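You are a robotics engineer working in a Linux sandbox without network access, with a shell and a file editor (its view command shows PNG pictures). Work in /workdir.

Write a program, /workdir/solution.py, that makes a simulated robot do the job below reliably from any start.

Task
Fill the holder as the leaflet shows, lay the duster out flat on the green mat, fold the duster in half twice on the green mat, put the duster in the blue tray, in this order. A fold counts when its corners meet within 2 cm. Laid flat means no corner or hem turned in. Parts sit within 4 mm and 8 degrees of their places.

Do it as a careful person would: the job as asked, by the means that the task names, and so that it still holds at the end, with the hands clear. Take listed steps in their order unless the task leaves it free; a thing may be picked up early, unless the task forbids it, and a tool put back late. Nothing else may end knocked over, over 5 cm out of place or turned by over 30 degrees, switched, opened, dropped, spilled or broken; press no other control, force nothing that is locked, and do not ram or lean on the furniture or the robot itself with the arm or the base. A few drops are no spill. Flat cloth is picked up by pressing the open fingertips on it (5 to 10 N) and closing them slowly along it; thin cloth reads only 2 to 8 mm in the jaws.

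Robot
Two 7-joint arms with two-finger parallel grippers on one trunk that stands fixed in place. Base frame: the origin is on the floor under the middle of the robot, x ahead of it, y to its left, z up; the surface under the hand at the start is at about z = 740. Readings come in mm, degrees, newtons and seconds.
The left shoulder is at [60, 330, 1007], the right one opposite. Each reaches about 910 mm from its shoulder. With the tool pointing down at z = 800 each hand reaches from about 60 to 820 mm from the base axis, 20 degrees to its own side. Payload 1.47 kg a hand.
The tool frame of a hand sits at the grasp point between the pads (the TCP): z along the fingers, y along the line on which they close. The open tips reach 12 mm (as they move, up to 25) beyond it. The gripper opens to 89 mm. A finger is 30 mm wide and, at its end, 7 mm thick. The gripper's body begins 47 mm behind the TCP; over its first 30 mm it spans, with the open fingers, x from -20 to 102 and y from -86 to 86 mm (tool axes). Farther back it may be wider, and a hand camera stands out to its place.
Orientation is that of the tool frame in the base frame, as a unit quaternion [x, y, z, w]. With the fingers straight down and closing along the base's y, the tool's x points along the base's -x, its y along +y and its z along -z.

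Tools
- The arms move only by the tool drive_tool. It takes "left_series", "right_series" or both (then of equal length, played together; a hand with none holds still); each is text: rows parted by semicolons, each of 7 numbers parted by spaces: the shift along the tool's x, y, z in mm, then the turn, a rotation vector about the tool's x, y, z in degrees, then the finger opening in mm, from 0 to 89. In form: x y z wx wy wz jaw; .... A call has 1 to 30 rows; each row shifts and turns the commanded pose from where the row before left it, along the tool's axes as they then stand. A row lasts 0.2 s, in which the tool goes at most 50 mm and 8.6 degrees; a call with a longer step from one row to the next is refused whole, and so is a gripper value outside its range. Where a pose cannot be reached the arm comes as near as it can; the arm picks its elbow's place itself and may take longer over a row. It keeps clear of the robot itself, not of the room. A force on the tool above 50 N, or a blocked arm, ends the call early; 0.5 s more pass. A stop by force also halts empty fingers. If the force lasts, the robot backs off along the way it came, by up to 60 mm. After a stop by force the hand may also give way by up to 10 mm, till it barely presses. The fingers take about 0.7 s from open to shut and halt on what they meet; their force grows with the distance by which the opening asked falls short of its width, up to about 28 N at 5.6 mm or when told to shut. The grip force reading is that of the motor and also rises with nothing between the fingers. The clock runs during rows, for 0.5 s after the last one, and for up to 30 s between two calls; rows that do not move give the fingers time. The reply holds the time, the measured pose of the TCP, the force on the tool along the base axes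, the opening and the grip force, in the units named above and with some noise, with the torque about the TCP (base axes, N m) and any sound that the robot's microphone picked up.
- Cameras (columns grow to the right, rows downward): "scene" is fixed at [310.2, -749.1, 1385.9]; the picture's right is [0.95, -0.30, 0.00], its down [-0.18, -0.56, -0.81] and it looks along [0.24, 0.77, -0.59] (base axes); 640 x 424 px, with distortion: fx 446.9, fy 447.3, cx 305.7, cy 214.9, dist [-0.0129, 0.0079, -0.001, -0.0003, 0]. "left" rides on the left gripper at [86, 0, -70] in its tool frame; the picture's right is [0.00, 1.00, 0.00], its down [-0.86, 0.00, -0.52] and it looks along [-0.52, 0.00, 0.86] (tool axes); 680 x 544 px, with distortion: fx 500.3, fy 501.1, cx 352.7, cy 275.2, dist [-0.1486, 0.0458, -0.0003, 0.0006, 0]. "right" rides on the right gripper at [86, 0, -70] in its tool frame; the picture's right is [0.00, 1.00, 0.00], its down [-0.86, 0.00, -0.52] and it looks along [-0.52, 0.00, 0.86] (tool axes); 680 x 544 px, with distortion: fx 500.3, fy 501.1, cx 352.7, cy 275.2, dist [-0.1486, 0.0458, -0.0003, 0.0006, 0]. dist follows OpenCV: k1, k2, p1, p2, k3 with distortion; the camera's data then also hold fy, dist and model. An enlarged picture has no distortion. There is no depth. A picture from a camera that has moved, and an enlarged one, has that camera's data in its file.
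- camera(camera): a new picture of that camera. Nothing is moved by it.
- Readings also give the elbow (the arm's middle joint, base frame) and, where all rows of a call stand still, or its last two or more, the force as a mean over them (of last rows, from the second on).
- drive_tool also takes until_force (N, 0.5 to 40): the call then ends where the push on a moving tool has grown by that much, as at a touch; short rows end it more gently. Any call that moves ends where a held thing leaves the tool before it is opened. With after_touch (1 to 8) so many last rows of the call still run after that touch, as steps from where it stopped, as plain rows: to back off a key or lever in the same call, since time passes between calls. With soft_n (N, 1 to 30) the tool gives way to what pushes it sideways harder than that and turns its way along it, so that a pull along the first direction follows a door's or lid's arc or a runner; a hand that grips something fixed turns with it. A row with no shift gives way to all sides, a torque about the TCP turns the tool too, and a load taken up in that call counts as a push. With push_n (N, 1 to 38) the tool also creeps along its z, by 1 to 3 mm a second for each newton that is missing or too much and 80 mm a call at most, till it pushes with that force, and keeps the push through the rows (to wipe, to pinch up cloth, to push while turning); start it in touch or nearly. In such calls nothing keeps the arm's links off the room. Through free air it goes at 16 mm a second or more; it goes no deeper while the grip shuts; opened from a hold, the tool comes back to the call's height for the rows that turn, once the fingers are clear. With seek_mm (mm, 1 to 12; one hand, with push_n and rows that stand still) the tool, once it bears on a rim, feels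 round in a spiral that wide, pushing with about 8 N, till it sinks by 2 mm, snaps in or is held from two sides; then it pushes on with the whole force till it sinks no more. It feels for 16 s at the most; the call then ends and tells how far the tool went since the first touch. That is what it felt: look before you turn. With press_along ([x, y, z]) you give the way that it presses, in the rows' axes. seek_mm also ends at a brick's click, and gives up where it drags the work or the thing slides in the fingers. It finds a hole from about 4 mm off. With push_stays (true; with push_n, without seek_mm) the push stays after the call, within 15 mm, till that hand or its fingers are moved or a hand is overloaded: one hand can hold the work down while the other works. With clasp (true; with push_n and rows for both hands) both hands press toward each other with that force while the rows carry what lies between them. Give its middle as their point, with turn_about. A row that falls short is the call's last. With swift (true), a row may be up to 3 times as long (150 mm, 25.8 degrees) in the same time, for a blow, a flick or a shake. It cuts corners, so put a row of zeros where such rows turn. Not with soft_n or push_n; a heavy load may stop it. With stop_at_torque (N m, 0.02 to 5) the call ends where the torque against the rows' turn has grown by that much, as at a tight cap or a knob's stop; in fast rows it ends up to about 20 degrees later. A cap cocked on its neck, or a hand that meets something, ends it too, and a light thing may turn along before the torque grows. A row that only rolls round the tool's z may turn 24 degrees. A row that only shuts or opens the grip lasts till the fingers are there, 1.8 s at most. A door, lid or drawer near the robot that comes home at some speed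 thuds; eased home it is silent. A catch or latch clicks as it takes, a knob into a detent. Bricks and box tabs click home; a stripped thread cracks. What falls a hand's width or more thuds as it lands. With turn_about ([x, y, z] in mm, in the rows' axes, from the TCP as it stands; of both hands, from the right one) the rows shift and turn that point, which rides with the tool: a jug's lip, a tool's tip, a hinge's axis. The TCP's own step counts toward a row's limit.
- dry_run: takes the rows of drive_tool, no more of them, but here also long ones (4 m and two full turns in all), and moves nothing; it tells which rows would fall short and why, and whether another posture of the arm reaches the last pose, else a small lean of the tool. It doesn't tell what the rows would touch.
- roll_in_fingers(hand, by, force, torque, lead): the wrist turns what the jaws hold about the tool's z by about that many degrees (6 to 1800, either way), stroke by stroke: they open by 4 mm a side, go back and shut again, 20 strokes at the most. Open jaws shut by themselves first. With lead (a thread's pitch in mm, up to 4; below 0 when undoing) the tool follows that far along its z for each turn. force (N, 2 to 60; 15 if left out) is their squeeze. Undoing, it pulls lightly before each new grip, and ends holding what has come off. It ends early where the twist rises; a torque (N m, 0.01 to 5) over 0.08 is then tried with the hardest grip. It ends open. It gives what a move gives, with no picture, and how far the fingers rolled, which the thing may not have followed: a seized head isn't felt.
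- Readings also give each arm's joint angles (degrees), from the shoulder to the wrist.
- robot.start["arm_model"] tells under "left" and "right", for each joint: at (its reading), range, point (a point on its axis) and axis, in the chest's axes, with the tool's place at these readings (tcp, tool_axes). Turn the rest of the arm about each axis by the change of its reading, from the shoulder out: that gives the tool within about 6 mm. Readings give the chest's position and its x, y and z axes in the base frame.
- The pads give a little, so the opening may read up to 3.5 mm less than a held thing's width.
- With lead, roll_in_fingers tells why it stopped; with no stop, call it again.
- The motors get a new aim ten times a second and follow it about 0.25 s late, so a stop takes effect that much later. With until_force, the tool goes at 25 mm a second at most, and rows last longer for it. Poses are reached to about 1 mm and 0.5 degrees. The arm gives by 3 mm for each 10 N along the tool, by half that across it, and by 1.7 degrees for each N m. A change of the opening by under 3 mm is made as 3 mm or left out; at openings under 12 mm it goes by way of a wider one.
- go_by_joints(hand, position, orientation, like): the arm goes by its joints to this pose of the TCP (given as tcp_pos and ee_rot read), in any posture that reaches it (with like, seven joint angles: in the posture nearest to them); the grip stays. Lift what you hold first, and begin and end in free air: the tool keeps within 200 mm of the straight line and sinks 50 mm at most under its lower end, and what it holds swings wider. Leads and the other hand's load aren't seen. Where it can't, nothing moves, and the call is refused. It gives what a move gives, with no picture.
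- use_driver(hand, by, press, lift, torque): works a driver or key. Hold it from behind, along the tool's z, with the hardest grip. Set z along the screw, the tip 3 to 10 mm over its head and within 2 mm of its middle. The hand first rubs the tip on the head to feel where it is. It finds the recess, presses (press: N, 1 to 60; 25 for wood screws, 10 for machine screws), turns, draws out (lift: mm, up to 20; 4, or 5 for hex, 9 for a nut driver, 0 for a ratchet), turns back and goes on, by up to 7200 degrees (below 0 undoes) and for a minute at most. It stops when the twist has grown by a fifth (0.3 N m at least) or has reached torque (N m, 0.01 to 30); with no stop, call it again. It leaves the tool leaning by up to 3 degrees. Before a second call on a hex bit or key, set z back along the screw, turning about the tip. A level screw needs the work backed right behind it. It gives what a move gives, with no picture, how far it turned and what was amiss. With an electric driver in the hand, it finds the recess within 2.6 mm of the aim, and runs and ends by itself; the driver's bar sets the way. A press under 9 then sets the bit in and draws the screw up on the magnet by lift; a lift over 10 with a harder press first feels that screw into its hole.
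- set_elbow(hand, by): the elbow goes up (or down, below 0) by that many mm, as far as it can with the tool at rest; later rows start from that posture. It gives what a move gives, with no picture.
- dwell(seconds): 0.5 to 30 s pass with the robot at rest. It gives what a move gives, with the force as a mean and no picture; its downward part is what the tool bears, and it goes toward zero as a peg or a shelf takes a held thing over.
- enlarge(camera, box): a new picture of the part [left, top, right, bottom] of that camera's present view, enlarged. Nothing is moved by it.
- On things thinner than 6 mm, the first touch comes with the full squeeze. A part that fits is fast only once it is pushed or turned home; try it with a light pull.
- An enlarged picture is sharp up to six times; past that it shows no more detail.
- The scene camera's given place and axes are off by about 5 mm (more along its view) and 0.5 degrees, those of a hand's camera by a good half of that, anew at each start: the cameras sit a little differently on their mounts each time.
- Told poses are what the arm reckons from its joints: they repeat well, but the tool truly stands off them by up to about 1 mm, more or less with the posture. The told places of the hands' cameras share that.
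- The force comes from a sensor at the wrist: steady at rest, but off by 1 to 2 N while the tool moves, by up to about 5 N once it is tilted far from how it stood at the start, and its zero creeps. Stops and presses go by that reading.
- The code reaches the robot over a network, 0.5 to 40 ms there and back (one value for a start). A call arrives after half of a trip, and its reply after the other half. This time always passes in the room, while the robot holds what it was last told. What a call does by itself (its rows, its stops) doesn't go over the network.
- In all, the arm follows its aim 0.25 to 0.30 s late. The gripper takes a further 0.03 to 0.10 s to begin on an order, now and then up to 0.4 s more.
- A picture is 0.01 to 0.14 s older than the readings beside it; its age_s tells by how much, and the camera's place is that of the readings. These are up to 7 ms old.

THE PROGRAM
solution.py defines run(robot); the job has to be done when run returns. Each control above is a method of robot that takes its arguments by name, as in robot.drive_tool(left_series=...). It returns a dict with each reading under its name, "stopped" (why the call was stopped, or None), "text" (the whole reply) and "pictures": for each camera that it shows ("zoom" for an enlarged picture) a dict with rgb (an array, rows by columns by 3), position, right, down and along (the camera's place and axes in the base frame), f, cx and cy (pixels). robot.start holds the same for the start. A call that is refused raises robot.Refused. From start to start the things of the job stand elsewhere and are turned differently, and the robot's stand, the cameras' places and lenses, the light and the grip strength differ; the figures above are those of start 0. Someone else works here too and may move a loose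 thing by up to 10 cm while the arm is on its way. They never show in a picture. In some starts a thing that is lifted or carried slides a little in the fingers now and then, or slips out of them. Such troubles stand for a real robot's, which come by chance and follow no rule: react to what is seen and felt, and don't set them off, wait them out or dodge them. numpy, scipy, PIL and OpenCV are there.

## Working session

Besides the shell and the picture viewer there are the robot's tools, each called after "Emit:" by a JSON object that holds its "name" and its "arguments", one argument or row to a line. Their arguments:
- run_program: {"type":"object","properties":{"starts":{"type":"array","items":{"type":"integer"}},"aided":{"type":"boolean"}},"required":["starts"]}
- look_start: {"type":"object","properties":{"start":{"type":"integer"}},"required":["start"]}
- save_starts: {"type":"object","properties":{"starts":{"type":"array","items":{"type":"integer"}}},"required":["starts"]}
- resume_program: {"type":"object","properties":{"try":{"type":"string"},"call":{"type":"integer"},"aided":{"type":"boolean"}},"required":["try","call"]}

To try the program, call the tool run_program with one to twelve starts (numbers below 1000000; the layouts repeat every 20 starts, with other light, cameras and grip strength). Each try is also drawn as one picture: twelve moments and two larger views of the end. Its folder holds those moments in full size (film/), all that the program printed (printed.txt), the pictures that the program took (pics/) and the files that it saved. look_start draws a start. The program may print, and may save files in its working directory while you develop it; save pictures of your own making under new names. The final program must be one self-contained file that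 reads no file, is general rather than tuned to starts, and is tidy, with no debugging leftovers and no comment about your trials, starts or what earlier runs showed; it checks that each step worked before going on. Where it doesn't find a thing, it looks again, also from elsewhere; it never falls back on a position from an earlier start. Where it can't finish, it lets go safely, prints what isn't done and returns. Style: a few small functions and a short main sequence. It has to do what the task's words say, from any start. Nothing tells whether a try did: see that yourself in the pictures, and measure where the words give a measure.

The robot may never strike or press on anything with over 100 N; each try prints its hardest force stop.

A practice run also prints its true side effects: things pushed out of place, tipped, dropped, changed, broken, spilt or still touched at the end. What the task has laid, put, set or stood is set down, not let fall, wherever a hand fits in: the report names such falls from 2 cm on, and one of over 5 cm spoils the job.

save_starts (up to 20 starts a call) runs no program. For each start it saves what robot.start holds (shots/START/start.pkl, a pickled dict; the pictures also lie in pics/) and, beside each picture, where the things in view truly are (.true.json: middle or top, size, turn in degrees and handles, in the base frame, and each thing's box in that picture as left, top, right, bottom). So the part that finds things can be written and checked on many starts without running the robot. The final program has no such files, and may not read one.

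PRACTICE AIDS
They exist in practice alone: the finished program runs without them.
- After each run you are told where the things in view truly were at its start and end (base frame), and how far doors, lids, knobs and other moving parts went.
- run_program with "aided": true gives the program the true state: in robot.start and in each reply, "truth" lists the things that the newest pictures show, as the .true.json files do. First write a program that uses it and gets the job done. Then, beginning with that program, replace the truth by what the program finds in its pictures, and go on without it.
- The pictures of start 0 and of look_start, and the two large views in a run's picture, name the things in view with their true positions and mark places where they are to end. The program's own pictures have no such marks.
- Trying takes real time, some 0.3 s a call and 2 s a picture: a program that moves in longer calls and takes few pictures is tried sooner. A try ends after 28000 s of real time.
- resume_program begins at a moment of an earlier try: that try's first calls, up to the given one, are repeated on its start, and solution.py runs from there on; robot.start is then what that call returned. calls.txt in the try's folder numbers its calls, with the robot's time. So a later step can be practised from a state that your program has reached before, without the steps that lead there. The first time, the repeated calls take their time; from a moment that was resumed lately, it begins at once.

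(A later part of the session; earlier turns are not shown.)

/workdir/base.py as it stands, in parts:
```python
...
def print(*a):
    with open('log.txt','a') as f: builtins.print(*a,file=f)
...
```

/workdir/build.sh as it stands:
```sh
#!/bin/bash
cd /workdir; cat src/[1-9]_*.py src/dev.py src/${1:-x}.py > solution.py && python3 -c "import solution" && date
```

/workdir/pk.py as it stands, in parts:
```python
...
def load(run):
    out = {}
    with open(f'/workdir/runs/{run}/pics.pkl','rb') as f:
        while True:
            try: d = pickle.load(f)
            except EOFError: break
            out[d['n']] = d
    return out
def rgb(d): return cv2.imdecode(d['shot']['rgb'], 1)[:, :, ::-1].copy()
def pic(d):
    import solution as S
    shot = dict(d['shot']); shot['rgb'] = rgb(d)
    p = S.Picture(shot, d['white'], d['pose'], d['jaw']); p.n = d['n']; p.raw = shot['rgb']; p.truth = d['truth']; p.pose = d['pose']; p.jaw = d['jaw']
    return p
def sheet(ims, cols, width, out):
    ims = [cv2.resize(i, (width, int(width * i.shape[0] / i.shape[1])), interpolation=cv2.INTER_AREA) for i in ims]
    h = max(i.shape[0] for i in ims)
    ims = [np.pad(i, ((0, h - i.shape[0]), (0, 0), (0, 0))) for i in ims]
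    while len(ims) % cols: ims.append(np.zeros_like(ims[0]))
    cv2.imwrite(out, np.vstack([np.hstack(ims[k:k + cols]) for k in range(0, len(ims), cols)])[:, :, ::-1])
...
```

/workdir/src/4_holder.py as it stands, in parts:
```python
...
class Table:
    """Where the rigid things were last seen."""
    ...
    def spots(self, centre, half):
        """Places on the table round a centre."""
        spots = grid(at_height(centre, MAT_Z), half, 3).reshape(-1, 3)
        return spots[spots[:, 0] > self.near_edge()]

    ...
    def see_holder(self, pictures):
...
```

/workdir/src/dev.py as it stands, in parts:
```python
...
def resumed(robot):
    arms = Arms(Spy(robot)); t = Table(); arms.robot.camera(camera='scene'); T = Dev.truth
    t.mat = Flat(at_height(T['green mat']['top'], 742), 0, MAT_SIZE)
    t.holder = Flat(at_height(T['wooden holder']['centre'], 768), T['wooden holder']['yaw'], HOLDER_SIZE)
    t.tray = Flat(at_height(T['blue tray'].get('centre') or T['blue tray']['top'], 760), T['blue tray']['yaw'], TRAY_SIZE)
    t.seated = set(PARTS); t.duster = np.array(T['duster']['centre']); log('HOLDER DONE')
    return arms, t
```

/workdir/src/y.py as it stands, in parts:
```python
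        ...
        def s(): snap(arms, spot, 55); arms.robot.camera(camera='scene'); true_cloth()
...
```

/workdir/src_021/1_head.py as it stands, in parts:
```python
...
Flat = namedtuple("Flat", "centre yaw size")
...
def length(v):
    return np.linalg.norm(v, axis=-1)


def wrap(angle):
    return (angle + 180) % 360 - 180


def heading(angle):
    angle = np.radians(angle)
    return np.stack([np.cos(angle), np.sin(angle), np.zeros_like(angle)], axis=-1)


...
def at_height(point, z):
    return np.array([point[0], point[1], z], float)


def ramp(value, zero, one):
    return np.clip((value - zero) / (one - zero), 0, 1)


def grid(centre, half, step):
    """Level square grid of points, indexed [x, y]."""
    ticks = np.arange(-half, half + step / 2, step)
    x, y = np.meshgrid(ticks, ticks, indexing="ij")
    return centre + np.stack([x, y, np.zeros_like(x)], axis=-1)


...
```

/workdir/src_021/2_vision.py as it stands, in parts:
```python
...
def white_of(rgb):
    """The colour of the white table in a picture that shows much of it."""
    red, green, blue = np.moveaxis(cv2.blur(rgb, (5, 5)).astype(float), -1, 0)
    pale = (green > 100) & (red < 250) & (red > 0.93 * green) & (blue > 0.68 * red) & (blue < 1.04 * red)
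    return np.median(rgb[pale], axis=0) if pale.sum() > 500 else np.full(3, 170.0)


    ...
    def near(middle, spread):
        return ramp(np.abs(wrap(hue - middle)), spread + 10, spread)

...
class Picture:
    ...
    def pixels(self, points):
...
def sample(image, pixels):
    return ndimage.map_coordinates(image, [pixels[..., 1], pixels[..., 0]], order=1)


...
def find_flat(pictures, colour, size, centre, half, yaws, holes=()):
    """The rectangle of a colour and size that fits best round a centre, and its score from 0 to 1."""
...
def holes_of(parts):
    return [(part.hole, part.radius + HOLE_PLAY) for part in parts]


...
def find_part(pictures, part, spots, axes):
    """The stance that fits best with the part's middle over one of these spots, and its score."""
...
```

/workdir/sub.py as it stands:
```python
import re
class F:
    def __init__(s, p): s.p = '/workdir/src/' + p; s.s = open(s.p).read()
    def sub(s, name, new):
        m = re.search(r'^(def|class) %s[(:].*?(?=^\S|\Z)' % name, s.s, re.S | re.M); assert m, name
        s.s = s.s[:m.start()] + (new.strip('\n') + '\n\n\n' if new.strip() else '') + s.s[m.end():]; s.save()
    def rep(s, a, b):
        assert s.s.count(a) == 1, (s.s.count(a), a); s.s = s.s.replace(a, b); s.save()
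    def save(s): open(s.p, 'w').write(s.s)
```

View /workdir/v/a.jpg

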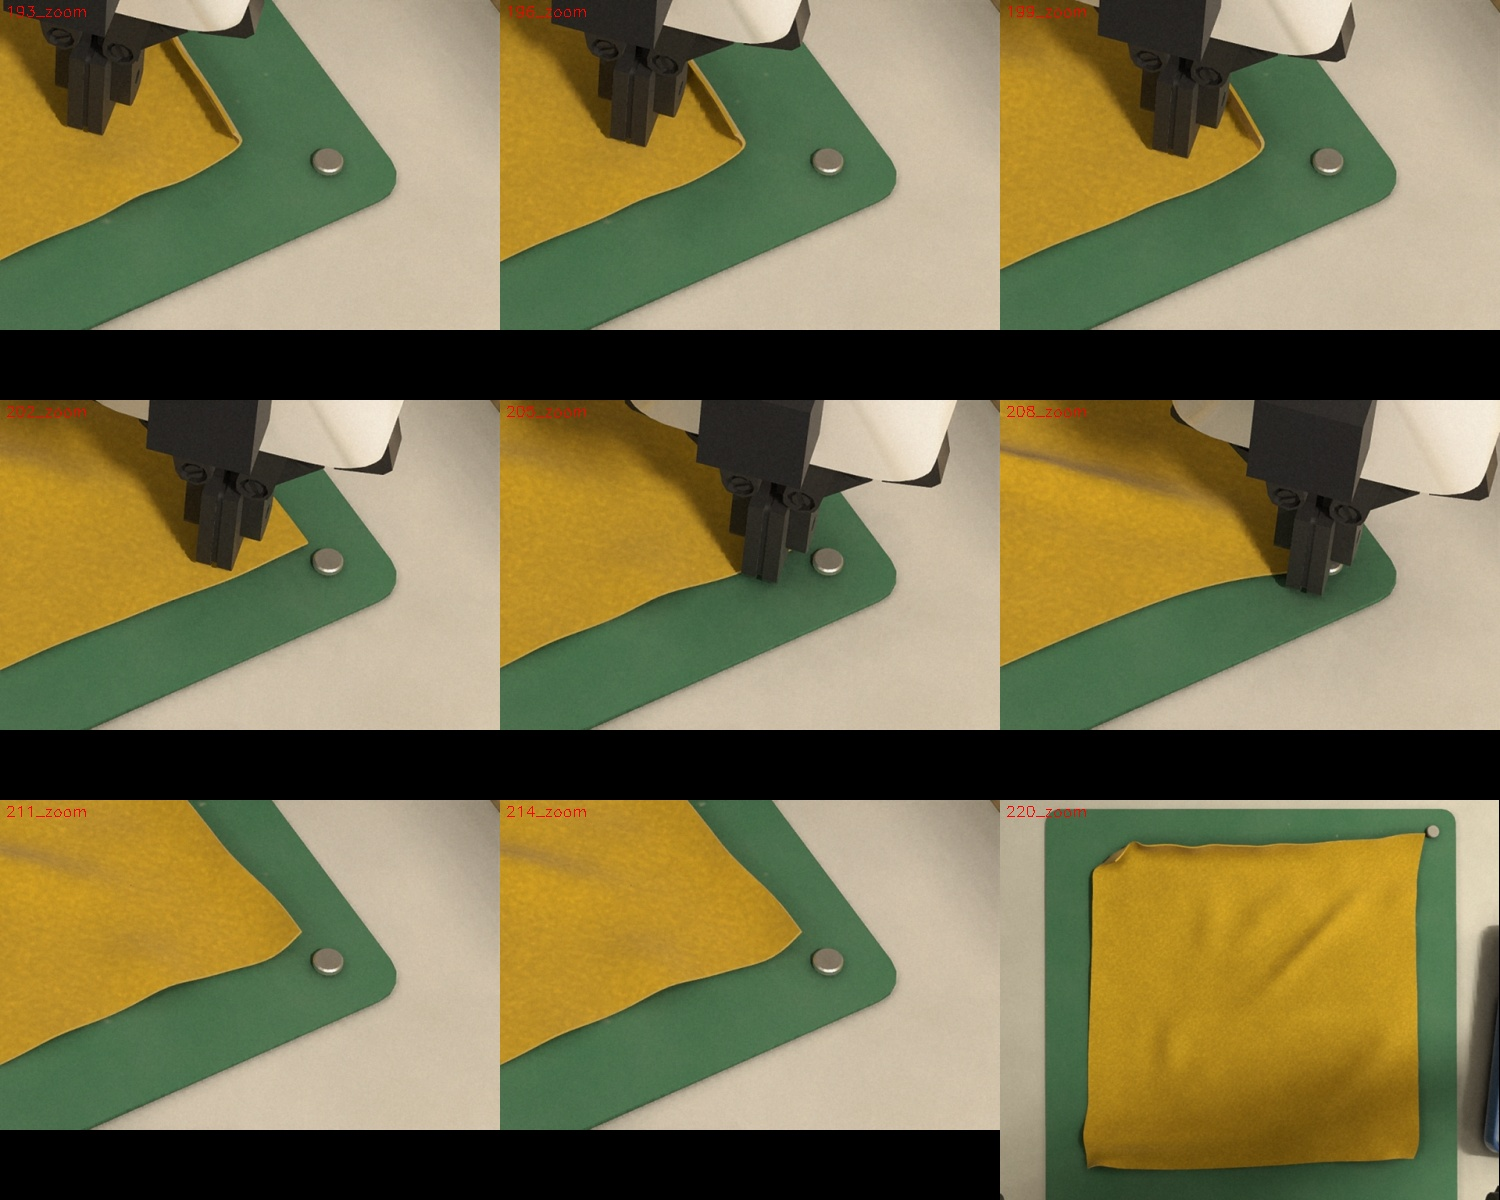

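```bash
cd /workdir && grep -n -E "#(11[4-9]|12[0-9]|130) " runs/022_start90/log.txt | sed 's/ q \[.*\]//' | cut -c1-150 | grep -v plan_spread | head -44; python3 - <<'E'
import pk
D=pk.load('022_start90'); last=None
for d in D.values():
    t=d['truth'].get('blue tray'); s=str({k:t[k] for k in t if k!='name'}) if t else None
    if s!=last: print(d['n'],d['clock'],s[:200]); last=s
E
tail -12 runs/022_start81/log.txt | cut -c1-200; grep -E "fit_flat|see_holder" runs/022_start81/log.txt | cut -c1-220
```

```text
219: 410 219.6 #114 TRUE  [[633,-178,751],[612,-239,745],[505,-10,746],[648,59,748]] open 0.53 top 775.00 sides [65,253,159,237]
220: 410 219.6 #114 SEEN p24 area 0.56 full 0.49 dents [35,3,16,3] edges [213,274,110,296] frame [[696,84],[503,-7],[602,-262],[700,-213]]
221: 410 219.6 #114 >> spread
224: 414 224.4 #115   mv l [526.0,20.1,900.0,167.5,-0.5,-0.0] F [-0.2,-0.4,-0.1] w 34.00
225: 414 224.4 #115   mv r [643.5,-253.7,900.7,97.5,-0.1,-0.2] F [-0.4,-0.5,0.0] w 34.00
226: 415 226.4 #116   mv l [544.9,-26.7,815.8,167.5,0.3,0.0] F [0.2,-0.3,-0.3] w 34.00
227: 415 226.4 #116   mv r [623.0,-210.0,815.5,97.6,0.2,0.1] F [-0.3,-0.3,0.0] w 34.00
228: 415 226.4 #116 approach {left:(17.19 [544.8,-26.2,770.3,167.6,0.0,0.0] 34 [13.6,-7.0,0.0]) right:(21.27 [623.0,-209.2,770.3,97.5,0.0,0.0] 34 [2.0
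229: 420 229.3 #117   mv l [544.4,-25.8,769.9,167.6,0.0,-0.3] F [0.3,-0.2,-0.1] w 34.00 until_force
230: 420 229.3 #117   mv r [622.9,-209.2,770.1,97.5,-0.2,0.0] F [-0.3,-0.6,1.2] w 34.00 until_force
231: 420 229.3 #117   mv touch
232: 424 230.6 #118   mv l [545.9,-26.8,768.4,167.5,-0.2,-0.1] F [-1.7,0.9,7.2] w 34.00 push_n
233: 424 230.6 #118   mv r [623.2,-209.2,769.9,97.5,-0.2,-0.1] F [-0.4,-0.5,6.2] w 34.00 push_n
234: 434 232.8 #119   mv l [559.2,-34.3,768.5,167.9,-0.5,-0.0] F [-2.1,0.7,6.5] w 2.40 push_n
235: 434 232.8 #119   mv r [625.4,-196.1,770.2,96.9,-0.2,0.1] F [-3.7,-3.3,7.9] w 6.80 push_n
236: 442 234.6 #120   mv l [558.5,-32.9,780.8,167.9,-0.2,-0.1] F [0.2,-0.2,-0.5] w 2.40
237: 442 234.6 #120   mv r [625.0,-194.4,784.1,97.3,-0.0,0.0] F [-0.4,-0.3,-1.3] w 5.60
238: 442 234.6 #120 pinch_up {left:(17.19 [544.8,-26.2,770.3,167.6,0.0,0.0] 34 [13.6,-7.0,0.0]) right:(21.27 [623.0,-209.2,770.3,97.5,0.0,0.0] 34 [2.0
239: 457 238.1 #121   mv l [462.5,68.0,1041.2,144.5,0.0,-0.1] F [0.2,-0.7,-0.5] w 2.40
240: 457 238.1 #121   mv r [458.4,-107.2,1044.5,74.7,-0.1,-0.1] F [-0.2,-0.4,-2.0] w 5.60
241: 463 239.6 #122   mv l [462.3,72.3,1041.7,144.5,-0.0,-0.3] F [0.0,-0.3,-0.5] w 2.40 until_force
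242: 463 239.6 #122   mv r [458.5,-110.6,1045.3,74.3,-0.1,0.2] F [-0.1,-0.6,-0.1] w 2.40 until_force
243: 463 239.6 #122   mv touch
244: 466 240.3 #123   mv l [462.0,67.9,1041.9,144.5,-0.0,-0.3] F [0.3,0.1,-0.7] w 2.40
245: 466 240.3 #123   mv r [458.6,-108.1,1045.2,74.3,-0.1,0.2] F [-0.3,-0.4,0.0] w 2.40
246: 466 240.3 #123   NOTE heardd
247: 488 247.0 #124   mv l [451.5,68.8,774.8,144.6,0.0,0.3] F [0.2,0.0,-0.1] w 2.40
248: 488 247.0 #124   mv r [453.3,-107.7,775.1,74.5,0.0,-0.3] F [0.4,-0.4,1.5] w 2.80
249: 488 247.0 #124 HELD (2.40 2.80) 176 -
250: 491 248.0 #125   mv l [450.6,68.5,771.5,144.6,0.1,0.3] F [-0.1,-0.2,-0.3] w 2.40 until_force
251: 491 248.0 #125   mv r [452.2,-107.6,773.4,74.5,0.1,-0.1] F [-0.2,-0.5,0.9] w 2.80 until_force
252: 491 248.0 #125   mv touch
253: 496 249.4 #126   mv l [451.7,67.8,768.7,144.6,0.0,0.3] F [-1.4,1.1,6.1] w 2.40 push_n
254: 496 249.4 #126   mv r [452.9,-107.8,772.4,74.6,0.2,-0.1] F [-0.5,-0.6,1.1] w 2.80 push_n
255: 504 252.2 #127   mv l [437.8,82.8,767.5,144.8,-0.3,0.1] F [1.6,-1.1,4.4] w 43.60 push_n
256: 504 252.2 #127   mv r [437.4,-123.1,767.4,74.5,0.4,-0.4] F [0.4,0.1,2.2] w 43.60 push_n
257: 507 254.1 #128   mv l [436.7,133.4,897.6,144.6,-0.1,0.4] F [-0.2,-0.6,-0.3] w 43.60
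258: 507 254.1 #128   mv r [437.1,-172.4,899.9,74.5,0.1,-0.1] F [-0.5,-0.2,0.2] w 43.60
259: 507 254.1 #128 ACT spread True
260: 511 258.3 #129   mv l [430.1,399.3,1061.4,-179.9,-15.1,0.0] F [0.4,-0.3,-0.4] w 88.80
261: 511 258.3 #129   mv r [457.9,-18.2,1105.5,180.0,-31.3,0.4] F [-0.4,-0.6,0.5] w 88.80
262: 512 258.3 #130 TRUE  [[636,-158,741],[480,-156,741],[395,91,744],[650,114,754]] open 0.79 top 766.00 sides [156,261,256,273]
263: 512 258.3 #130 SEEN p25 area 0.80 full 0.81 dents [5,5,1,6] edges [260,253,208,274] frame [[653,123],[394,98],[430,-152],[638,-150]]
264: 513 258.3 #130 >> spread
1 7.1 {'centre': [521.0, -259.0, 751.0], 'size': [190.0, 190.0, 22.0], 'yaw': -94.0, 'tilt': 0, 'foot_top_z': [740.0, 762.0]}
20 131.0 {'top': [521.0, -259.0, 744.0], 'size': [182.0, 182.0], 'yaw': -94.0}
22 143.0 {'centre': [521.0, -259.0, 751.0], 'size': [190.0, 190.0, 22.0], 'yaw': -94.0, 'tilt': 0, 'foot_top_z': [740.0, 762.0]}
25 258.3 {'top': [347.0, -35.0, 41.0], 'size': [182.0, 182.0], 'yaw': -54.0}
  74  28.4 #16 Traceback (most recent call last):
  File "solution.py", line 1582, in run
    fill_holder(arms, table)
    ~~~~~~~~~~~^^^^^^^^^^^^^
  File "solution.py", line 955, in fill_holder
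    survey(arms, table)
    ~~~~~~^^^^^^^^^^^^^
  File "solution.py", line 712, in survey
    raise Unfinished("not found: " + ", ".join(missing))
<run_path>.Unfinished: not found: holder

  74  28.4 #16 DONE
   9   7.0 #4 fit_flat (pic1 pic2) mat ([447.0,2.0,742.0] 0 (340 340)) -> (([446.5,1.1,741.5] -0.16 (340 340)) 0.54)
  13   9.2 #7 fit_flat (pic1 pic2 pic3 pic4) blue ([369.0,-184.0,760.0] 0 (190 190)) -> (([371.4,-185.3,759.8] -0.24 (190 190)) 0.79)
  27   9.2 #7 fit_flat (pic1 pic2 pic3 pic4) wood ([194.5,-256.9,768.0] 88 (232 58)) ((56 14.80) (-47 11.80) (3 22.80) (-92 17.80) (97 8.80)) -> (([194.5,-256.9,768.0] 88.00 (232 58)) 0.00)
  27   9.2 #7 fit_flat (pic1 pic2 pic3 pic4) wood ([194.5,-256.9,768.0] 268 (232 58)) ((56 14.80) (-47 11.80) (3 22.80) (-92 17.80) (97 8.80)) -> (([194.5,-256.9,768.0] 268.00 (232 58)) 0.00)
  27   9.2 #7 see_holder (pic1 pic2 pic3 pic4) -> False
  34  15.8 #10 fit_flat (pic3 pic4 pic5 pic6) blue ([369.0,-184.0,760.0] 0 (190 190)) -> (([371.3,-185.3,759.8] -0.19 (190 190)) 0.78)
  38  15.8 #10 fit_flat (pic3 pic4 pic5 pic6) wood ([299.5,-388.9,768.0] 316 (232 58)) ((56 14.80) (-47 11.80) (3 22.80) (-92 17.80) (97 8.80)) -> (([301.5,-388.5,768.0] 324.69 (232 58)) 0.03)
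  38  15.8 #10 fit_flat (pic3 pic4 pic5 pic6) wood ([299.5,-388.9,768.0] 496 (232 58)) ((56 14.80) (-47 11.80) (3 22.80) (-92 17.80) (97 8.80)) -> (([301.5,-388.5,768.0] 504.68 (232 58)) 0.03)
  38  15.8 #10 see_holder (pic3 pic4 pic5 pic6) -> False
  47  22.1 #13 fit_flat (pic5 pic6 pic7 pic8) blue ([372.0,-184.0,760.0] 0 (190 190)) -> (([371.3,-185.5,759.8] -0.13 (190 190)) 0.87)
  64  22.1 #13 fit_flat (pic5 pic6 pic7 pic8) wood ([110.5,-223.9,768.0] 92 (232 58)) ((56 14.80) (-47 11.80) (3 22.80) (-92 17.80) (97 8.80)) -> (([110.5,-223.9,768.0] 92.00 (232 58)) 0.00)
  64  22.1 #13 fit_flat (pic5 pic6 pic7 pic8) wood ([110.5,-223.9,768.0] 272 (232 58)) ((56 14.80) (-47 11.80) (3 22.80) (-92 17.80) (97 8.80)) -> (([110.5,-223.9,768.0] 272.00 (232 58)) 0.00)
  64  22.1 #13 see_holder (pic5 pic6 pic7 pic8) -> False
  70  28.4 #16 fit_flat (pic7 pic8 pic9 pic10) blue ([369.0,-184.0,760.0] 0 (190 190)) -> (([371.6,-185.8,760.0] -0.14 (190 190)) 0.90)
  74  28.4 #16 fit_flat (pic7 pic8 pic9 pic10) wood ([833.5,-178.9,768.0] 92 (232 58)) ((56 14.80) (-47 11.80) (3 22.80) (-92 17.80) (97 8.80)) -> (([818.2,-179.0,768.0] 82.20 (232 58)) 0.26)
  74  28.4 #16 fit_flat (pic7 pic8 pic9 pic10) wood ([833.5,-178.9,768.0] 272 (232 58)) ((56 14.80) (-47 11.80) (3 22.80) (-92 17.80) (97 8.80)) -> (([818.3,-179.1,768.0] 262.21 (232 58)) 0.26)
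  74  28.4 #16 see_holder (pic7 pic8 pic9 pic10) -> False
```

```bash
cd /workdir && sed -n 1,125p src/4_holder.py; sed -n '/^def fit_flat/,/^def [a-z_]*(.*):$/p' src/2_vision.py | head -60
```

```text
# ---------------------------------------------------------------- what is on the table

UPRIGHT = [UP]
FALLEN = [-UP, *heading(np.arange(0, 360, 12))]


class Table:
    """Where the rigid things were last seen."""

    def __init__(self):
        self.mat = self.tray = self.holder = self.duster = None
        self.stances = {}
        self.seated, self.handled = set(), set()
        self.heap = np.zeros((0, 3))
        self.trailed = np.zeros(3)

    def hole(self, part):
        return self.holder.centre + part.hole * heading(self.holder.yaw)

    def stance(self, part):
        return Stance(self.hole(part) - HOLE_DEPTH * UP, UP) if part in self.seated else self.stances.get(part)

    def spots(self, centre, half):
        """Places on the table round a centre."""
        spots = grid(at_height(centre, MAT_Z), half, 3).reshape(-1, 3)
        return spots[spots[:, 0] > self.near_edge()]

    def near_edge(self):
        return self.mat.centre[0] - MAT_SIZE[0] / 2 - 22

    def obstacles(self, but=None):
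        """A cloud of points on the things that the hands must not touch."""
        clouds = [self.heap]
        for flat, depth in ((self.holder, 24), (self.tray, 16)):
            half = np.divide(flat.size, 2)
            block = box_points(((-half[0], half[0]), (-half[1], half[1]), (-depth, 2)), 8)
            walls = block[(np.abs(block[:, :2]) > half - 1).any(axis=1) | (flat is self.holder)]
            clouds.append(flat.centre + walls @ [heading(flat.yaw), heading(flat.yaw + 90), UP])
        for part in PARTS:
            stance = self.stance(part)
            if stance and part != but:
                clouds += [stance.foot + stance.axis * level + ring(stance.axis, 16) * radius
                           for low, high, wide, narrow, _ in part.bands
                           for level, radius in np.linspace((low, wide), (high, narrow), int((high - low) / 8) + 2)]
        return np.vstack(clouds)

    def see_holder(self, pictures):
        if self.holder:
            search = (self.holder.centre, 130, self.holder.yaw + np.arange(-60, 61, 4))
        else:
            search = (at_height(self.mat.centre, HOLDER_Z), 390, np.arange(0, 360, 4))
        flat, score = find_flat(pictures, "wood", HOLDER_SIZE, *search, holes_of(PARTS))
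        guesses = [flat, self.holder or flat._replace(yaw=flat.yaw + 180)]
        fits = [fit_flat(pictures, "wood", guess, holes_of(set(PARTS) - self.seated)) for guess in guesses]
        flat, share = max(fits, key=lambda fit: fit[1])
        found = share > 0.25 and (score > 0.3 or bool(self.seated))
        self.holder = flat if found else self.holder
        return found

    def see_square(self, pictures, colour, size, z):
        flat, score = find_flat(pictures, colour, size, np.array([720, -100, z]), 510, np.arange(-45, 45, 3))
        return fit_flat(pictures, colour, flat)[0] if score > 0.55 else None

    def see_part(self, pictures, part, spots):
        stance, score = find_part(pictures, part, spots, UPRIGHT)
        if score < 0.5 or part in self.handled:
            stance, score = max((stance, score), find_part(pictures, part, spots[::2], FALLEN), key=lambda fit: fit[1])
        self.stances[part] = stance if score > 0.35 else None
        return self.stances[part]

    def see_heap(self, pictures):
        points = grid(at_height(self.mat.centre, MAT_Z + 15), 540, 6)
        match, _ = colour_at(pictures, "yellow", points)
        self.heap = points[ndimage.binary_opening(match > 0.6, iterations=3)] + 15 * UP


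def survey(arms, table):
    """Find the mat, the tray, the holder and the loose parts, from as many places as it takes."""
    pictures = []
    arms.untwist()
    if table.mat is None:
        for x in (520, 400, 640):
            pictures += arms.look_with_both(np.array([x, 0, 0]), 550)
            table.mat = table.see_square(pictures, "mat", MAT_SIZE, MAT_Z)
            if table.mat:
                break
        else:
            raise Unfinished("the green mat was not found")
    for ahead, height, apart in ((30, 470, 160), (130, 500, 200), (-40, 500, 260), (60, 550, 330)):
        pictures = pictures[-2:] + arms.look_with_both(table.mat.centre + [ahead, 0, 0], height, apart)
        table.tray = table.see_square(pictures, "blue", TRAY_SIZE, TABLE_Z + 20) or table.tray
        table.see_heap(pictures)
        missing = [part.name for part in PARTS if part not in table.seated
                   and not table.see_part(pictures, part, table.spots(table.mat.centre, 420))]
        missing += ["holder"] * (not table.see_holder(pictures)) + ["blue tray"] * (not table.tray)
        if not missing:
            return
    raise Unfinished("not found: " + ", ".join(missing))


# ---------------------------------------------------------------- filling the holder

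PAD = np.array([0.0, 0.0, 12.0])
POKES = np.array([(0, 0), (1.6, 0), (-1.6, 0), (0, 1.6), (0, -1.6), (3.2, 0), (-3.2, 0)])


def best_pose(hand, place, lean, jaw, obstacles, yaws=range(0, 360, 10)):
    """The cost and the pose of the best way to bring the pads to a place."""
    poses = [pose_with(PAD, place, yaw, lean) for yaw in yaws]
    costs = [max(strain(hand, pose), strain(hand, shifted(pose, 110 * UP))) for pose in poses]
    costs = [cost + (crowding(pose, jaw, obstacles) if cost < 100 else 200) for cost, pose in zip(costs, poses)]
    return min(costs), poses[np.argmin(costs)]


def plan_transfer(table, part, goal):
    """The cost, hand, opening, grasp pose and end pose of the best way to stand a part at goal."""
    stance, obstacles = table.stance(part), table.obstacles(but=part)
    plans = []
    for hand, lean, spare in product(SIDE, (-20, -30, -8), (22, 10)):
        jaw = 2 * part.radius + spare
        taking, grasp = best_pose(hand, stance.foot + stance.axis * part.grip_height, lean, jaw, obstacles)
        putting, end = best_pose(hand, goal + UP * part.grip_height, lean, 2 * part.radius + 8, obstacles)
        plans.append((taking + putting + abs(lean + 20) - spare / 2, hand, jaw, grasp, end))
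    return min(plans, key=lambda plan: plan[0])

def fit_flat(pictures, colour, flat, holes=(), lift=0.2, reaches=(8, 4, 2)):
    """Refine a rectangle on its edges; give it and the share of edges that agree."""
    corners = corners_of(Flat(np.zeros(3), 0, flat.size))
    points, outward = [], []
    for a, b in zip(corners, np.roll(corners, -1, axis=0)):
        points.append(np.linspace(a, b, int(length(b - a) / 3))[1:-1])
        outward.append(np.tile(unit(np.cross(b - a, UP)), (len(points[-1]), 1)))
    for along, radius in holes:
        outward.append(-ring(UP, 48))
        points.append([along, 0, 0] - radius * outward[-1])
    points, outward = np.vstack(points), np.vstack(outward)

    def place(change, model):
        turn = Rotation.from_euler("z", flat.yaw + change[3], degrees=True)
        return flat.centre + change[:3] + turn.apply(model)

    def outline(picture, change):
        normals = picture.pixels(place(change, points + outward)) - picture.pixels(place(change, points))
        return points, unit(normals), np.full(len(points), colour)

    change, share = fit_edges(pictures, outline, place, np.array([20, 20, lift, 10]), reaches)
    return Flat(flat.centre + change[:3], flat.yaw + change[3], flat.size), share


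def holes_of(parts):
```

```bash
cd /workdir && sed -n 1,100p src/2_vision.py; cat pk.py; python3 - <<'E'
import pk, numpy as np, cv2
D=pk.load('022_start81'); ims=[]
for n in (3,4):
    p=pk.pic(D[n]); ims+= [p.raw, np.repeat((p.colours['wood']*255).astype(np.uint8)[...,None],3,2)]
    print(D[n]['white'])
print(D[4]['truth']['wooden holder'])
pk.sheet(ims,2,560,'v/a.jpg')
E
```

```text
# ---------------------------------------------------------------- pictures

def white_of(rgb):
    """The colour of the white table in a picture that shows much of it."""
    red, green, blue = np.moveaxis(cv2.blur(rgb, (5, 5)).astype(float), -1, 0)
    pale = (green > 100) & (red < 250) & (red > 0.93 * green) & (blue > 0.68 * red) & (blue < 1.04 * red)
    return np.median(rgb[pale], axis=0) if pale.sum() > 500 else np.full(3, 170.0)


def colour_maps(rgb):
    """How well each pixel of a white-balanced picture matches each named colour, from 0 to 1."""
    hue, sat, val = np.moveaxis(cv2.cvtColor(rgb, cv2.COLOR_RGB2HSV), -1, 0)

    def near(middle, spread):
        return ramp(np.abs(wrap(hue - middle)), spread + 10, spread)

    timber = near(42, 10) * ramp(sat, 0.11, 0.17) * ramp(sat, 0.42, 0.32) * val
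    brightest = np.maximum(cv2.dilate(timber, np.ones((31, 31))), 0.4)
    return {
        "white": ramp(sat, 0.32, 0.2) * ramp(val, 0.25, 0.45),
        "black": ramp(sat * val, 0.16, 0.07) * (0.3 * ramp(val, 1.1, 0.8) + 0.7 * ramp(val, 0.6, 0.3)),
        "cream": near(60, 30) * ramp(sat, 0.5, 0.38) * ramp(val, 0.15, 0.3),
        "red": near(0, 12) * ramp(sat, 0.15, 0.35),
        "yellow": near(46, 14) * ramp(sat, 0.33, 0.5),
        "green": near(135, 12) * ramp(sat, 0.38, 0.54),
        "mat": near(147, 18) * ramp(sat, 0.1, 0.22),
        "blue": near(216, 12) * ramp(sat, 0.1, 0.28) * ramp(val, 0.2, 0.45),
        "purple": near(259, 14) * ramp(sat, 0.2, 0.36),
        "wood": ramp(timber / brightest, 0.6, 0.9),
    }


class Picture:
    """A hand camera's picture with its geometry, its colours and the part not hidden by the fingers."""

    def __init__(self, shot, white, pose, jaw):
        self.eye = np.array(shot["position"])
        self.axes = np.array([shot["right"], shot["down"], shot["along"]])
        self.focal = np.array([shot["f"], shot.get("fy", shot["f"])])
        self.middle = np.array([shot["cx"], shot["cy"]])
        self.dist = np.array(shot.get("dist", np.zeros(5)), float)
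        self.rgb = cv2.GaussianBlur((shot["rgb"] / white).astype(np.float32), (0, 0), 0.8)
        self.colours = colour_maps(self.rgb)
        self.clear = np.ones(self.rgb.shape[:2], np.float32)
        for box in finger_boxes(jaw):
            corners = self.pixels(pose[:3] + box_points(box, 100) @ tool_axes(pose).T)
            hull = cv2.convexHull(corners.astype(np.int32))
            cv2.fillConvexPoly(self.clear, hull, 0)
            cv2.polylines(self.clear, [hull], True, 0, 24)

    def pixels(self, points):
        local = (points - self.eye) @ self.axes.T
        depth = np.maximum(local[..., 2], 1e-3)
        x, y = np.clip(local[..., 0] / depth, -2, 2), np.clip(local[..., 1] / depth, -2, 2)
        k1, k2, p1, p2, k3 = self.dist
        r2 = x * x + y * y
        gain = 1 + r2 * (k1 + r2 * (k2 + r2 * k3))
        bent = [x * gain + 2 * p1 * x * y + p2 * (r2 + 2 * x * x), y * gain + 2 * p2 * x * y + p1 * (r2 + 2 * y * y)]
        return np.stack(bent, axis=-1) * self.focal + self.middle

    def on_level(self, point, z):
        """Where the line of sight through a point meets the height z."""
        return self.eye + (point - self.eye) * (z - self.eye[2]) / (point[2] - self.eye[2])


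def sample(image, pixels):
    return ndimage.map_coordinates(image, [pixels[..., 1], pixels[..., 0]], order=1)


def colour_at(pictures, colour, points):
    """The mean match of a colour at points, and whether any picture shows them."""
    total, count = 0, 0
    for picture in pictures:
        pixels = picture.pixels(points)
        clear = sample(picture.clear, pixels)
        total, count = total + clear * sample(picture.colours[colour], pixels), count + clear
    return total / np.maximum(count, 1e-3), count > 0.5


def find_edges(picture, pixels, normals, colours, reach):
    """Along each outward normal, the offset at which its colour ends, and how clear that edge is."""
    offsets = np.arange(-reach - 3, reach + 3.1, 0.5)
    lines = pixels[:, None] + offsets[:, None] * normals[:, None]
    match = np.zeros(lines.shape[:2])
    for colour in set(colours):
        match[colours == colour] = sample(picture.colours[colour], lines[colours == colour])
    tone = np.sqrt(np.stack([sample(picture.rgb[..., k], lines) for k in range(3)], axis=-1) + 0.02)
    clear = sample(picture.clear, lines)
    ends = np.clip(match[:, :-12] - match[:, 12:], 0, 0.5) * 2 * clear[:, :-12] * clear[:, 12:]
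    strength, offsets = ends * length(tone[:, 8:-4] - tone[:, 4:-8]), offsets[6:-6]
    peak = offsets[np.argmax(strength * np.exp(-0.5 * (offsets / reach) ** 2), axis=1)]
    strength = strength * (np.abs(offsets - peak[:, None]) <= 1.5)
    weight = strength ** 3 + 1e-12
    return weight @ offsets / weight.sum(axis=1), ramp(strength.max(axis=1), 0.015, 0.06)


def fit_edges(pictures, outline, place, slack, reaches):
    """Fit a model's outline to colour edges; give its parameters and the share of edges that agree.

    outline(picture, parameters) gives model points, outward picture normals and inner colours;
import pickle, cv2, numpy as np, sys
def load(run):
    out = {}
    with open(f'/workdir/runs/{run}/pics.pkl','rb') as f:
        while True:
            try: d = pickle.load(f)
            except EOFError: break
            out[d['n']] = d
    return out
def rgb(d): return cv2.imdecode(d['shot']['rgb'], 1)[:, :, ::-1].copy()
def pic(d):
    import solution as S
    shot = dict(d['shot']); shot['rgb'] = rgb(d)
    p = S.Picture(shot, d['white'], d['pose'], d['jaw']); p.n = d['n']; p.raw = shot['rgb']; p.truth = d['truth']; p.pose = d['pose']; p.jaw = d['jaw']
    return p
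def sheet(ims, cols, width, out):
    ims = [cv2.resize(i, (width, int(width * i.shape[0] / i.shape[1])), interpolation=cv2.INTER_AREA) for i in ims]
    h = max(i.shape[0] for i in ims)
    ims = [np.pad(i, ((0, h - i.shape[0]), (0, 0), (0, 0))) for i in ims]
    while len(ims) % cols: ims.append(np.zeros_like(ims[0]))
    cv2.imwrite(out, np.vstack([np.hstack(ims[k:k + cols]) for k in range(0, len(ims), cols)])[:, :, ::-1])
if __name__ == '__main__':
    cols, width = int(sys.argv[1]), int(sys.argv[2]); ims = []
    for a in sys.argv[3:]:
        if 'start' in a: D = load(a); tag = a; continue
        lo, _, hi = a.partition('-')
        for n in range(int(lo), int(hi or lo) + 1):
            if n not in D: continue
            im = rgb(D[n]); cv2.putText(im, f'{tag[9:]} p{n}', (5, 30), 0, 1, (255, 0, 0), 2); ims.append(im)
    sheet(ims, cols, width, '/workdir/v/a.jpg')
[203. 184. 161.]
[230. 213. 181.]
{'name': 'wooden holder', 'centre': [645.0, -175.0, 755.0], 'size': [232.0, 58.0, 27.0], 'yaw': -85.0, 'tilt': 2, 'foot_top_z': [740.0, 769.0]}
```

View /workdir/v/a.jpg

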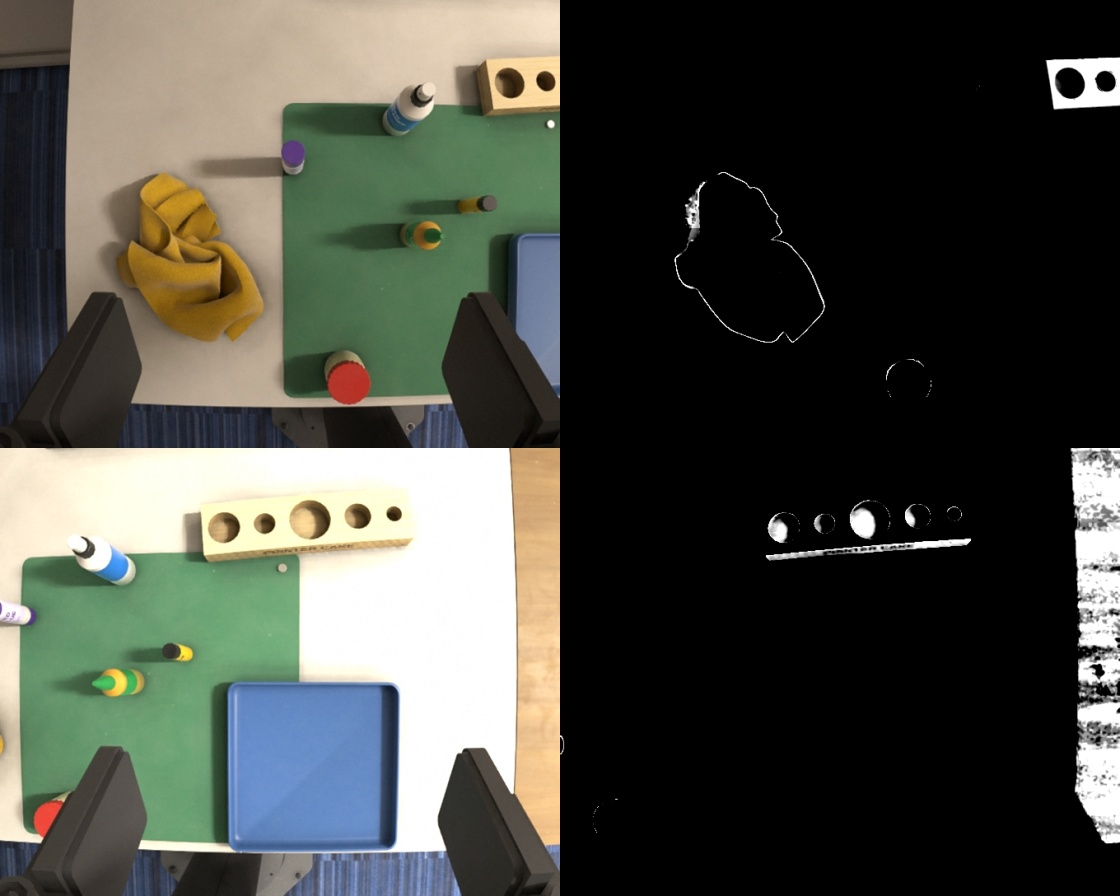

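```bash
cd /workdir && cat > t12.py <<'E'
import pk, numpy as np, glob, solution as S
np.set_printoptions(precision=0, suppress=True, linewidth=200)
for r in sorted(glob.glob('runs/0*')):
    r=r[5:]
    if r[:3] not in ('005','006','007','008','013','022'): continue
    D=pk.load(r); out=[r[9:]]
    for n in (3,4):
        p=pk.pic(D[n]); T=D[4]['truth']; h=T['wooden holder']; c=S.at_height(h['centre'],768)
        pts=np.array([c+a*S.heading(h['yaw'])+b*S.heading(h['yaw']+90) for a in (-66,-28,33,80) for b in (-20,20)])
        px=p.pixels(pts); ok=S.sample(p.clear,px)>0.9
        m=S.grid(S.at_height(T['green mat']['top'],742),190,10); rim=np.vstack([m[-1],m[:,0],m[:,-1]]); q=p.pixels(rim); k=S.sample(p.clear,q)>0.9
        med=lambda px: np.array([np.median(S.sample(p.raw[...,i].astype(float),px)) for i in range(3)])
        t=med(q[k])
        if t.max()>225 or (ok.sum()>2 and S.sample(p.colours['wood'],px[ok]).mean()<0.8):
            out+=['|',n,'W',D[n]['white'],'tab',t]+(['wood',med(px[ok]),round(float(S.sample(p.colours['wood'],px[ok]).mean()),2)] if ok.sum()>2 else [])
    if len(out)>1: print(*out)
E
python3 t12.py; python3 pk.py 4 400 022_start81 1 2 6 8
```

```text
Traceback (most recent call last):
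  File "/workdir/t12.py", line 6, in <module>
    D=pk.load(r); out=[r[9:]]
  File "/workdir/pk.py", line 4, in load
    with open(f'/workdir/runs/{run}/pics.pkl','rb') as f:
         ~~~~^^^^^^^^^^^^^^^^^^^^^^^^^^^^^^^^^^^^^^
FileNotFoundError: [Errno 2] No such file or directory: '/workdir/runs/005_start0/pics.pkl'
```

View /workdir/v/a.jpg

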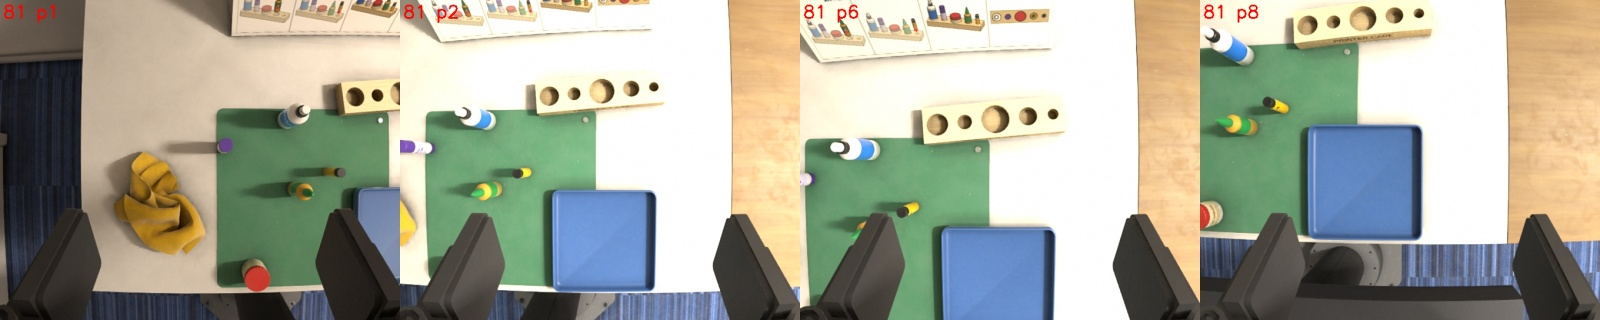

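```bash
cd /workdir && sed -i "s/('005','006',/('006',/" t12.py && python3 t12.py; sed -n '/^def find_flat/,/^def fit_flat/p' src/2_vision.py; python3 - <<'E'
import pk,numpy as np
D=pk.load('022_start81')
for n in (2,4):
    im=pk.rgb(D[n]); print([im[y:y+6,x:x+6].mean((0,1)).round().tolist() for x,y in ((10,100),(100,100),(200,100),(560,300),(660,300))])
E
```

```text
39 | 3 W [185. 180. 163.] tab [191. 187. 166.] wood [252. 232. 175.] 0.77
56 | 3 W [209. 193. 167.] tab [191. 176. 153.] wood [220. 198. 147.] 0.63
64 | 3 W [193. 183. 167.] tab [214. 202. 185.] wood [253. 235. 178.] 0.48
64 | 3 W [193. 183. 167.] tab [214. 202. 185.] wood [253. 236. 178.] 0.48
81 | 4 W [230. 213. 181.] tab [249. 235. 208.] wood [255. 255. 214.] 0.0
86 | 4 W [206. 192. 167.] tab [215. 199. 167.] wood [254. 229. 164.] 0.63
96 | 3 W [229. 211. 183.] tab [222. 205. 179.] wood [254. 236. 172.] 0.18
99 | 3 W [226. 212. 187.] tab [213. 201. 170.] wood [253. 231. 169.] 0.56
def find_flat(pictures, colour, size, centre, half, yaws, holes=()):
    """The rectangle of a colour and size that fits best round a centre, and its score from 0 to 1."""
    step = 3
    rim = int((np.hypot(*size) / 2 + 30) / step)
    points = grid(centre, half + rim * step, step)
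    match, seen = colour_at(pictures, colour, points)
    evidence = ((2 * match - 1) * seen).astype(np.float32)
    patch = grid(np.zeros(3), rim * step, step)
    best = (None, -1)
    for yaw in yaws:
        gap = outside(Flat(np.zeros(3), yaw, size), patch)
        body, rest = gap < 0, (gap > 6) & (gap < 22)
        for along, radius in holes:
            hole = length(patch - along * heading(yaw)) < radius
            body, rest = body & ~hole, rest | hole
        kernel = (0.6 * body / body.sum() - 0.4 * rest / rest.sum()).astype(np.float32)
        score = cv2.filter2D(evidence, -1, kernel, borderType=cv2.BORDER_CONSTANT)[rim:-rim, rim:-rim]
        index = np.unravel_index(np.argmax(score), score.shape)
        if score[index] > best[1]:
            best = (Flat(points[rim:, rim:][index], yaw, size), score[index])
    return best


def fit_flat(pictures, colour, flat, holes=(), lift=0.2, reaches=(8, 4, 2)):
[[255.0, 254.0, 227.0], [254.0, 254.0, 245.0], [255.0, 255.0, 255.0], [236.0, 222.0, 203.0], [254.0, 239.0, 184.0]]
[[250.0, 235.0, 210.0], [254.0, 245.0, 220.0], [254.0, 255.0, 235.0], [255.0, 255.0, 255.0], [250.0, 211.0, 162.0]]
```

```bash
cd /workdir && cp -r src src_022 && python3 - <<'E'
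from sub import F
f=F('2_vision.py')
f.sub('white_of','''def white_of(rgb):
    """The colour of the white table, taken round the green mat where a picture shows that."""
    red, green, blue = np.moveaxis(cv2.blur(rgb, (5, 5)).astype(float), -1, 0)
    pale = (green > 100) & (green < 250) & (red > 0.93 * green) & (blue > 0.68 * red) & (blue < 1.04 * red)
    mat = ndimage.minimum_filter((green > 1.15 * red) & (green > 1.1 * blue), 15)
    for chosen in (pale & ndimage.maximum_filter(mat, 121), pale):
        if chosen.sum() > 500:
            dim = chosen & (red <= max(248, np.quantile(red[chosen], 0.1)))
            shares = [np.median(red[dim] / green[dim]), 1, np.quantile(blue[chosen] / green[chosen], 0.6)]
            return np.median(green[chosen]) * np.array(shares)
    return np.full(3, 170.0)


def balanced(rgb, white):
    """A picture divided by its white, with burnt-out channels made good from the others."""
    red, green, blue = np.moveaxis(rgb / white, -1, 0)
    burnt = ramp(cv2.blur(rgb.astype(np.float32), (3, 3)), 248, 253)
    green = green + burnt[..., 1] * np.maximum(blue - green, 1.5 * (green - blue))
    red = red + burnt[..., 0] * np.maximum(green + 0.25 * (green - blue) - red, 0)
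    return cv2.GaussianBlur(np.dstack([red, green, blue]).astype(np.float32), (0, 0), 0.8)
''')
f.rep('cv2.GaussianBlur((shot["rgb"] / white).astype(np.float32), (0, 0), 0.8)','balanced(shot["rgb"], white)')
f.rep('near(42, 10) * ramp(sat, 0.11','near(44, 12) * ramp(sat, 0.11')
E
./build.sh x; cat > t13.py <<'E'
import pk, numpy as np, glob, solution as S, sys
from multiprocessing import Pool
np.set_printoptions(precision=0, suppress=True, linewidth=200)
def one(r):
    D=pk.load(r); W={D[n]['hand']:S.white_of(pk.rgb(D[n])) for n in (1,2)}
    for d in D.values(): d['white']=W[d['hand']]
    P=[pk.pic(D[n]) for n in (1,2,3,4)]; T=D[4]['truth']; t=S.Table(); t.mat=S.Flat(S.at_height(T['green mat']['top'],742),0,S.MAT_SIZE)
    h=T['wooden holder']; c=S.at_height(h['centre'],768); out=[r[9:]]
    pts=np.array([c+a*S.heading(h['yaw'])+b*S.heading(h['yaw']+90) for a in (-66,-28,33,80) for b in (-20,20)])
    for p in P:
        px=p.pixels(pts); ok=S.sample(p.clear,px)>0.9
        if ok.sum()>2: out.append('%.1f'%S.sample(p.colours['wood'],px[ok]).mean())
    sc=S.find_flat(P,'wood',S.HOLDER_SIZE,c,30,[h['yaw']],S.holes_of(S.PARTS))[1]
    out+=['sc %.2f'%sc,t.see_holder(P) and '%.1f/%.1f'%(S.length(t.holder.centre-c),S.wrap(t.holder.yaw-h['yaw']))]
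    for part in S.PARTS:
        st,s=S.find_part(P,part,t.spots(t.mat.centre,420),S.UPRIGHT); out.append('%.2f/%.0f'%(s,S.length(st.foot[:2]-T[part.name]['centre'][:2])))
    return ' '.join(map(str,out))
R=[r[5:] for a in sys.argv[1:] for r in sorted(glob.glob(f'runs/{a}*'))]
with Pool(2) as p: print('\n'.join(p.map(one,R)))
E
time python3 t13.py 006 008 013 022
```

```text
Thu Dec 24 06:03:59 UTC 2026
20 1.0 1.0 1.0 1.0 sc 0.91 3.5/0.4 0.81/2 0.90/2 0.94/3 0.73/2 0.91/3
21 1.0 1.0 1.0 sc 0.88 3.8/0.5 0.80/3 0.90/2 0.92/4 0.73/4 0.85/4
23 1.0 1.0 1.0 1.0 sc 0.71 4.9/0.2 0.75/3 0.79/2 0.83/2 0.42/2 0.83/3
30 1.0 1.0 1.0 sc 0.88 2.1/0.3 0.80/2 0.89/2 0.92/2 0.68/2 0.91/2
33 1.0 1.0 1.0 1.0 sc 0.83 3.1/0.1 0.76/2 0.93/3 0.95/3 0.64/1 0.89/1
39 0.9 1.0 1.0 1.0 sc 0.80 3.9/0.3 0.81/3 0.91/3 0.89/4 0.70/4 0.85/3
42 1.0 1.0 1.0 sc 0.88 2.0/-0.4 0.74/1 0.89/2 0.94/1 0.66/1 0.91/2
44 1.0 1.0 1.0 1.0 sc 0.87 2.5/0.0 0.78/1 0.88/0 0.96/2 0.66/1 0.87/2
45 1.0 1.0 1.0 1.0 sc 0.89 4.1/-0.3 0.68/5 0.87/4 0.94/3 0.58/2 0.86/2
56 0.4 1.0 0.9 1.0 sc 0.69 1.3/0.0 0.79/0 0.82/1 0.83/0 0.66/1 0.79/1
57 1.0 1.0 1.0 1.0 sc 0.84 5.5/0.5 0.75/4 0.86/5 0.94/5 0.69/4 0.90/2
58 1.0 1.0 1.0 sc 0.88 3.1/-0.1 0.83/2 0.86/3 0.93/2 0.72/2 0.77/2
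61 1.0 1.0 1.0 sc 0.87 4.4/0.3 0.73/5 0.86/4 0.93/7 0.66/6 0.79/5
63 1.0 1.0 1.0 1.0 sc 0.87 1.3/0.3 0.78/2 0.86/2 0.89/2 0.60/1 0.90/2
64 1.0 1.0 1.0 1.0 sc 0.83 2.6/-0.5 0.79/4 0.86/4 0.93/4 0.65/4 0.86/4
67 1.0 1.0 1.0 1.0 sc 0.87 2.6/-0.2 0.85/4 0.87/3 0.94/2 0.70/2 0.84/3
70 1.0 1.0 1.0 sc 0.91 3.6/-0.2 0.82/1 0.88/2 0.88/1 0.66/2 0.90/2
73 1.0 1.0 1.0 1.0 sc 0.88 2.9/0.2 0.76/4 0.93/2 0.98/2 0.71/1 0.90/2
64 1.0 1.0 1.0 1.0 sc 0.83 2.7/-0.6 0.80/4 0.86/4 0.93/4 0.66/4 0.88/4
80 1.0 1.0 1.0 1.0 sc 0.78 9.6/0.6 0.69/3 0.83/4 0.80/3 0.58/3 0.80/4
81 1.0 0.0 1.0 0.5 sc 0.19 False 0.77/2 0.88/2 0.93/1 0.69/1 0.85/2
83 1.0 1.0 1.0 1.0 sc 0.81 1.6/0.2 0.75/1 0.84/1 0.91/1 0.63/1 0.89/0
86 1.0 1.0 1.0 1.0 sc 0.84 4.2/-0.5 0.77/4 0.86/3 0.93/4 0.55/4 0.88/3
87 1.0 1.0 1.0 1.0 sc 0.78 5.4/-0.1 0.75/4 0.83/5 0.87/5 0.63/3 0.79/3
88 1.0 1.0 1.0 1.0 sc 0.83 4.5/-0.1 0.77/3 0.84/2 0.94/2 0.66/3 0.78/4
90 1.0 1.0 1.0 sc 0.88 4.5/-1.0 0.76/2 0.86/2 0.84/2 0.61/2 0.89/3
92 1.0 1.0 1.0 1.0 sc 0.86 4.8/-0.3 0.80/5 0.89/6 0.96/6 0.62/6 0.80/6
93 1.0 1.0 1.0 1.0 sc 0.79 5.5/0.1 0.75/2 0.88/5 0.93/6 0.69/4 0.92/4
96 0.8 1.0 1.0 1.0 sc 0.72 4.6/-0.1 0.63/3 0.74/4 0.77/4 0.50/5 0.69/5
99 0.7 1.0 1.0 1.0 sc 0.73 1.0/0.3 0.77/1 0.91/3 0.90/2 0.71/1 0.73/3
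real	1m18.373s
user	2m25.826s
sys	0m0.708s
```

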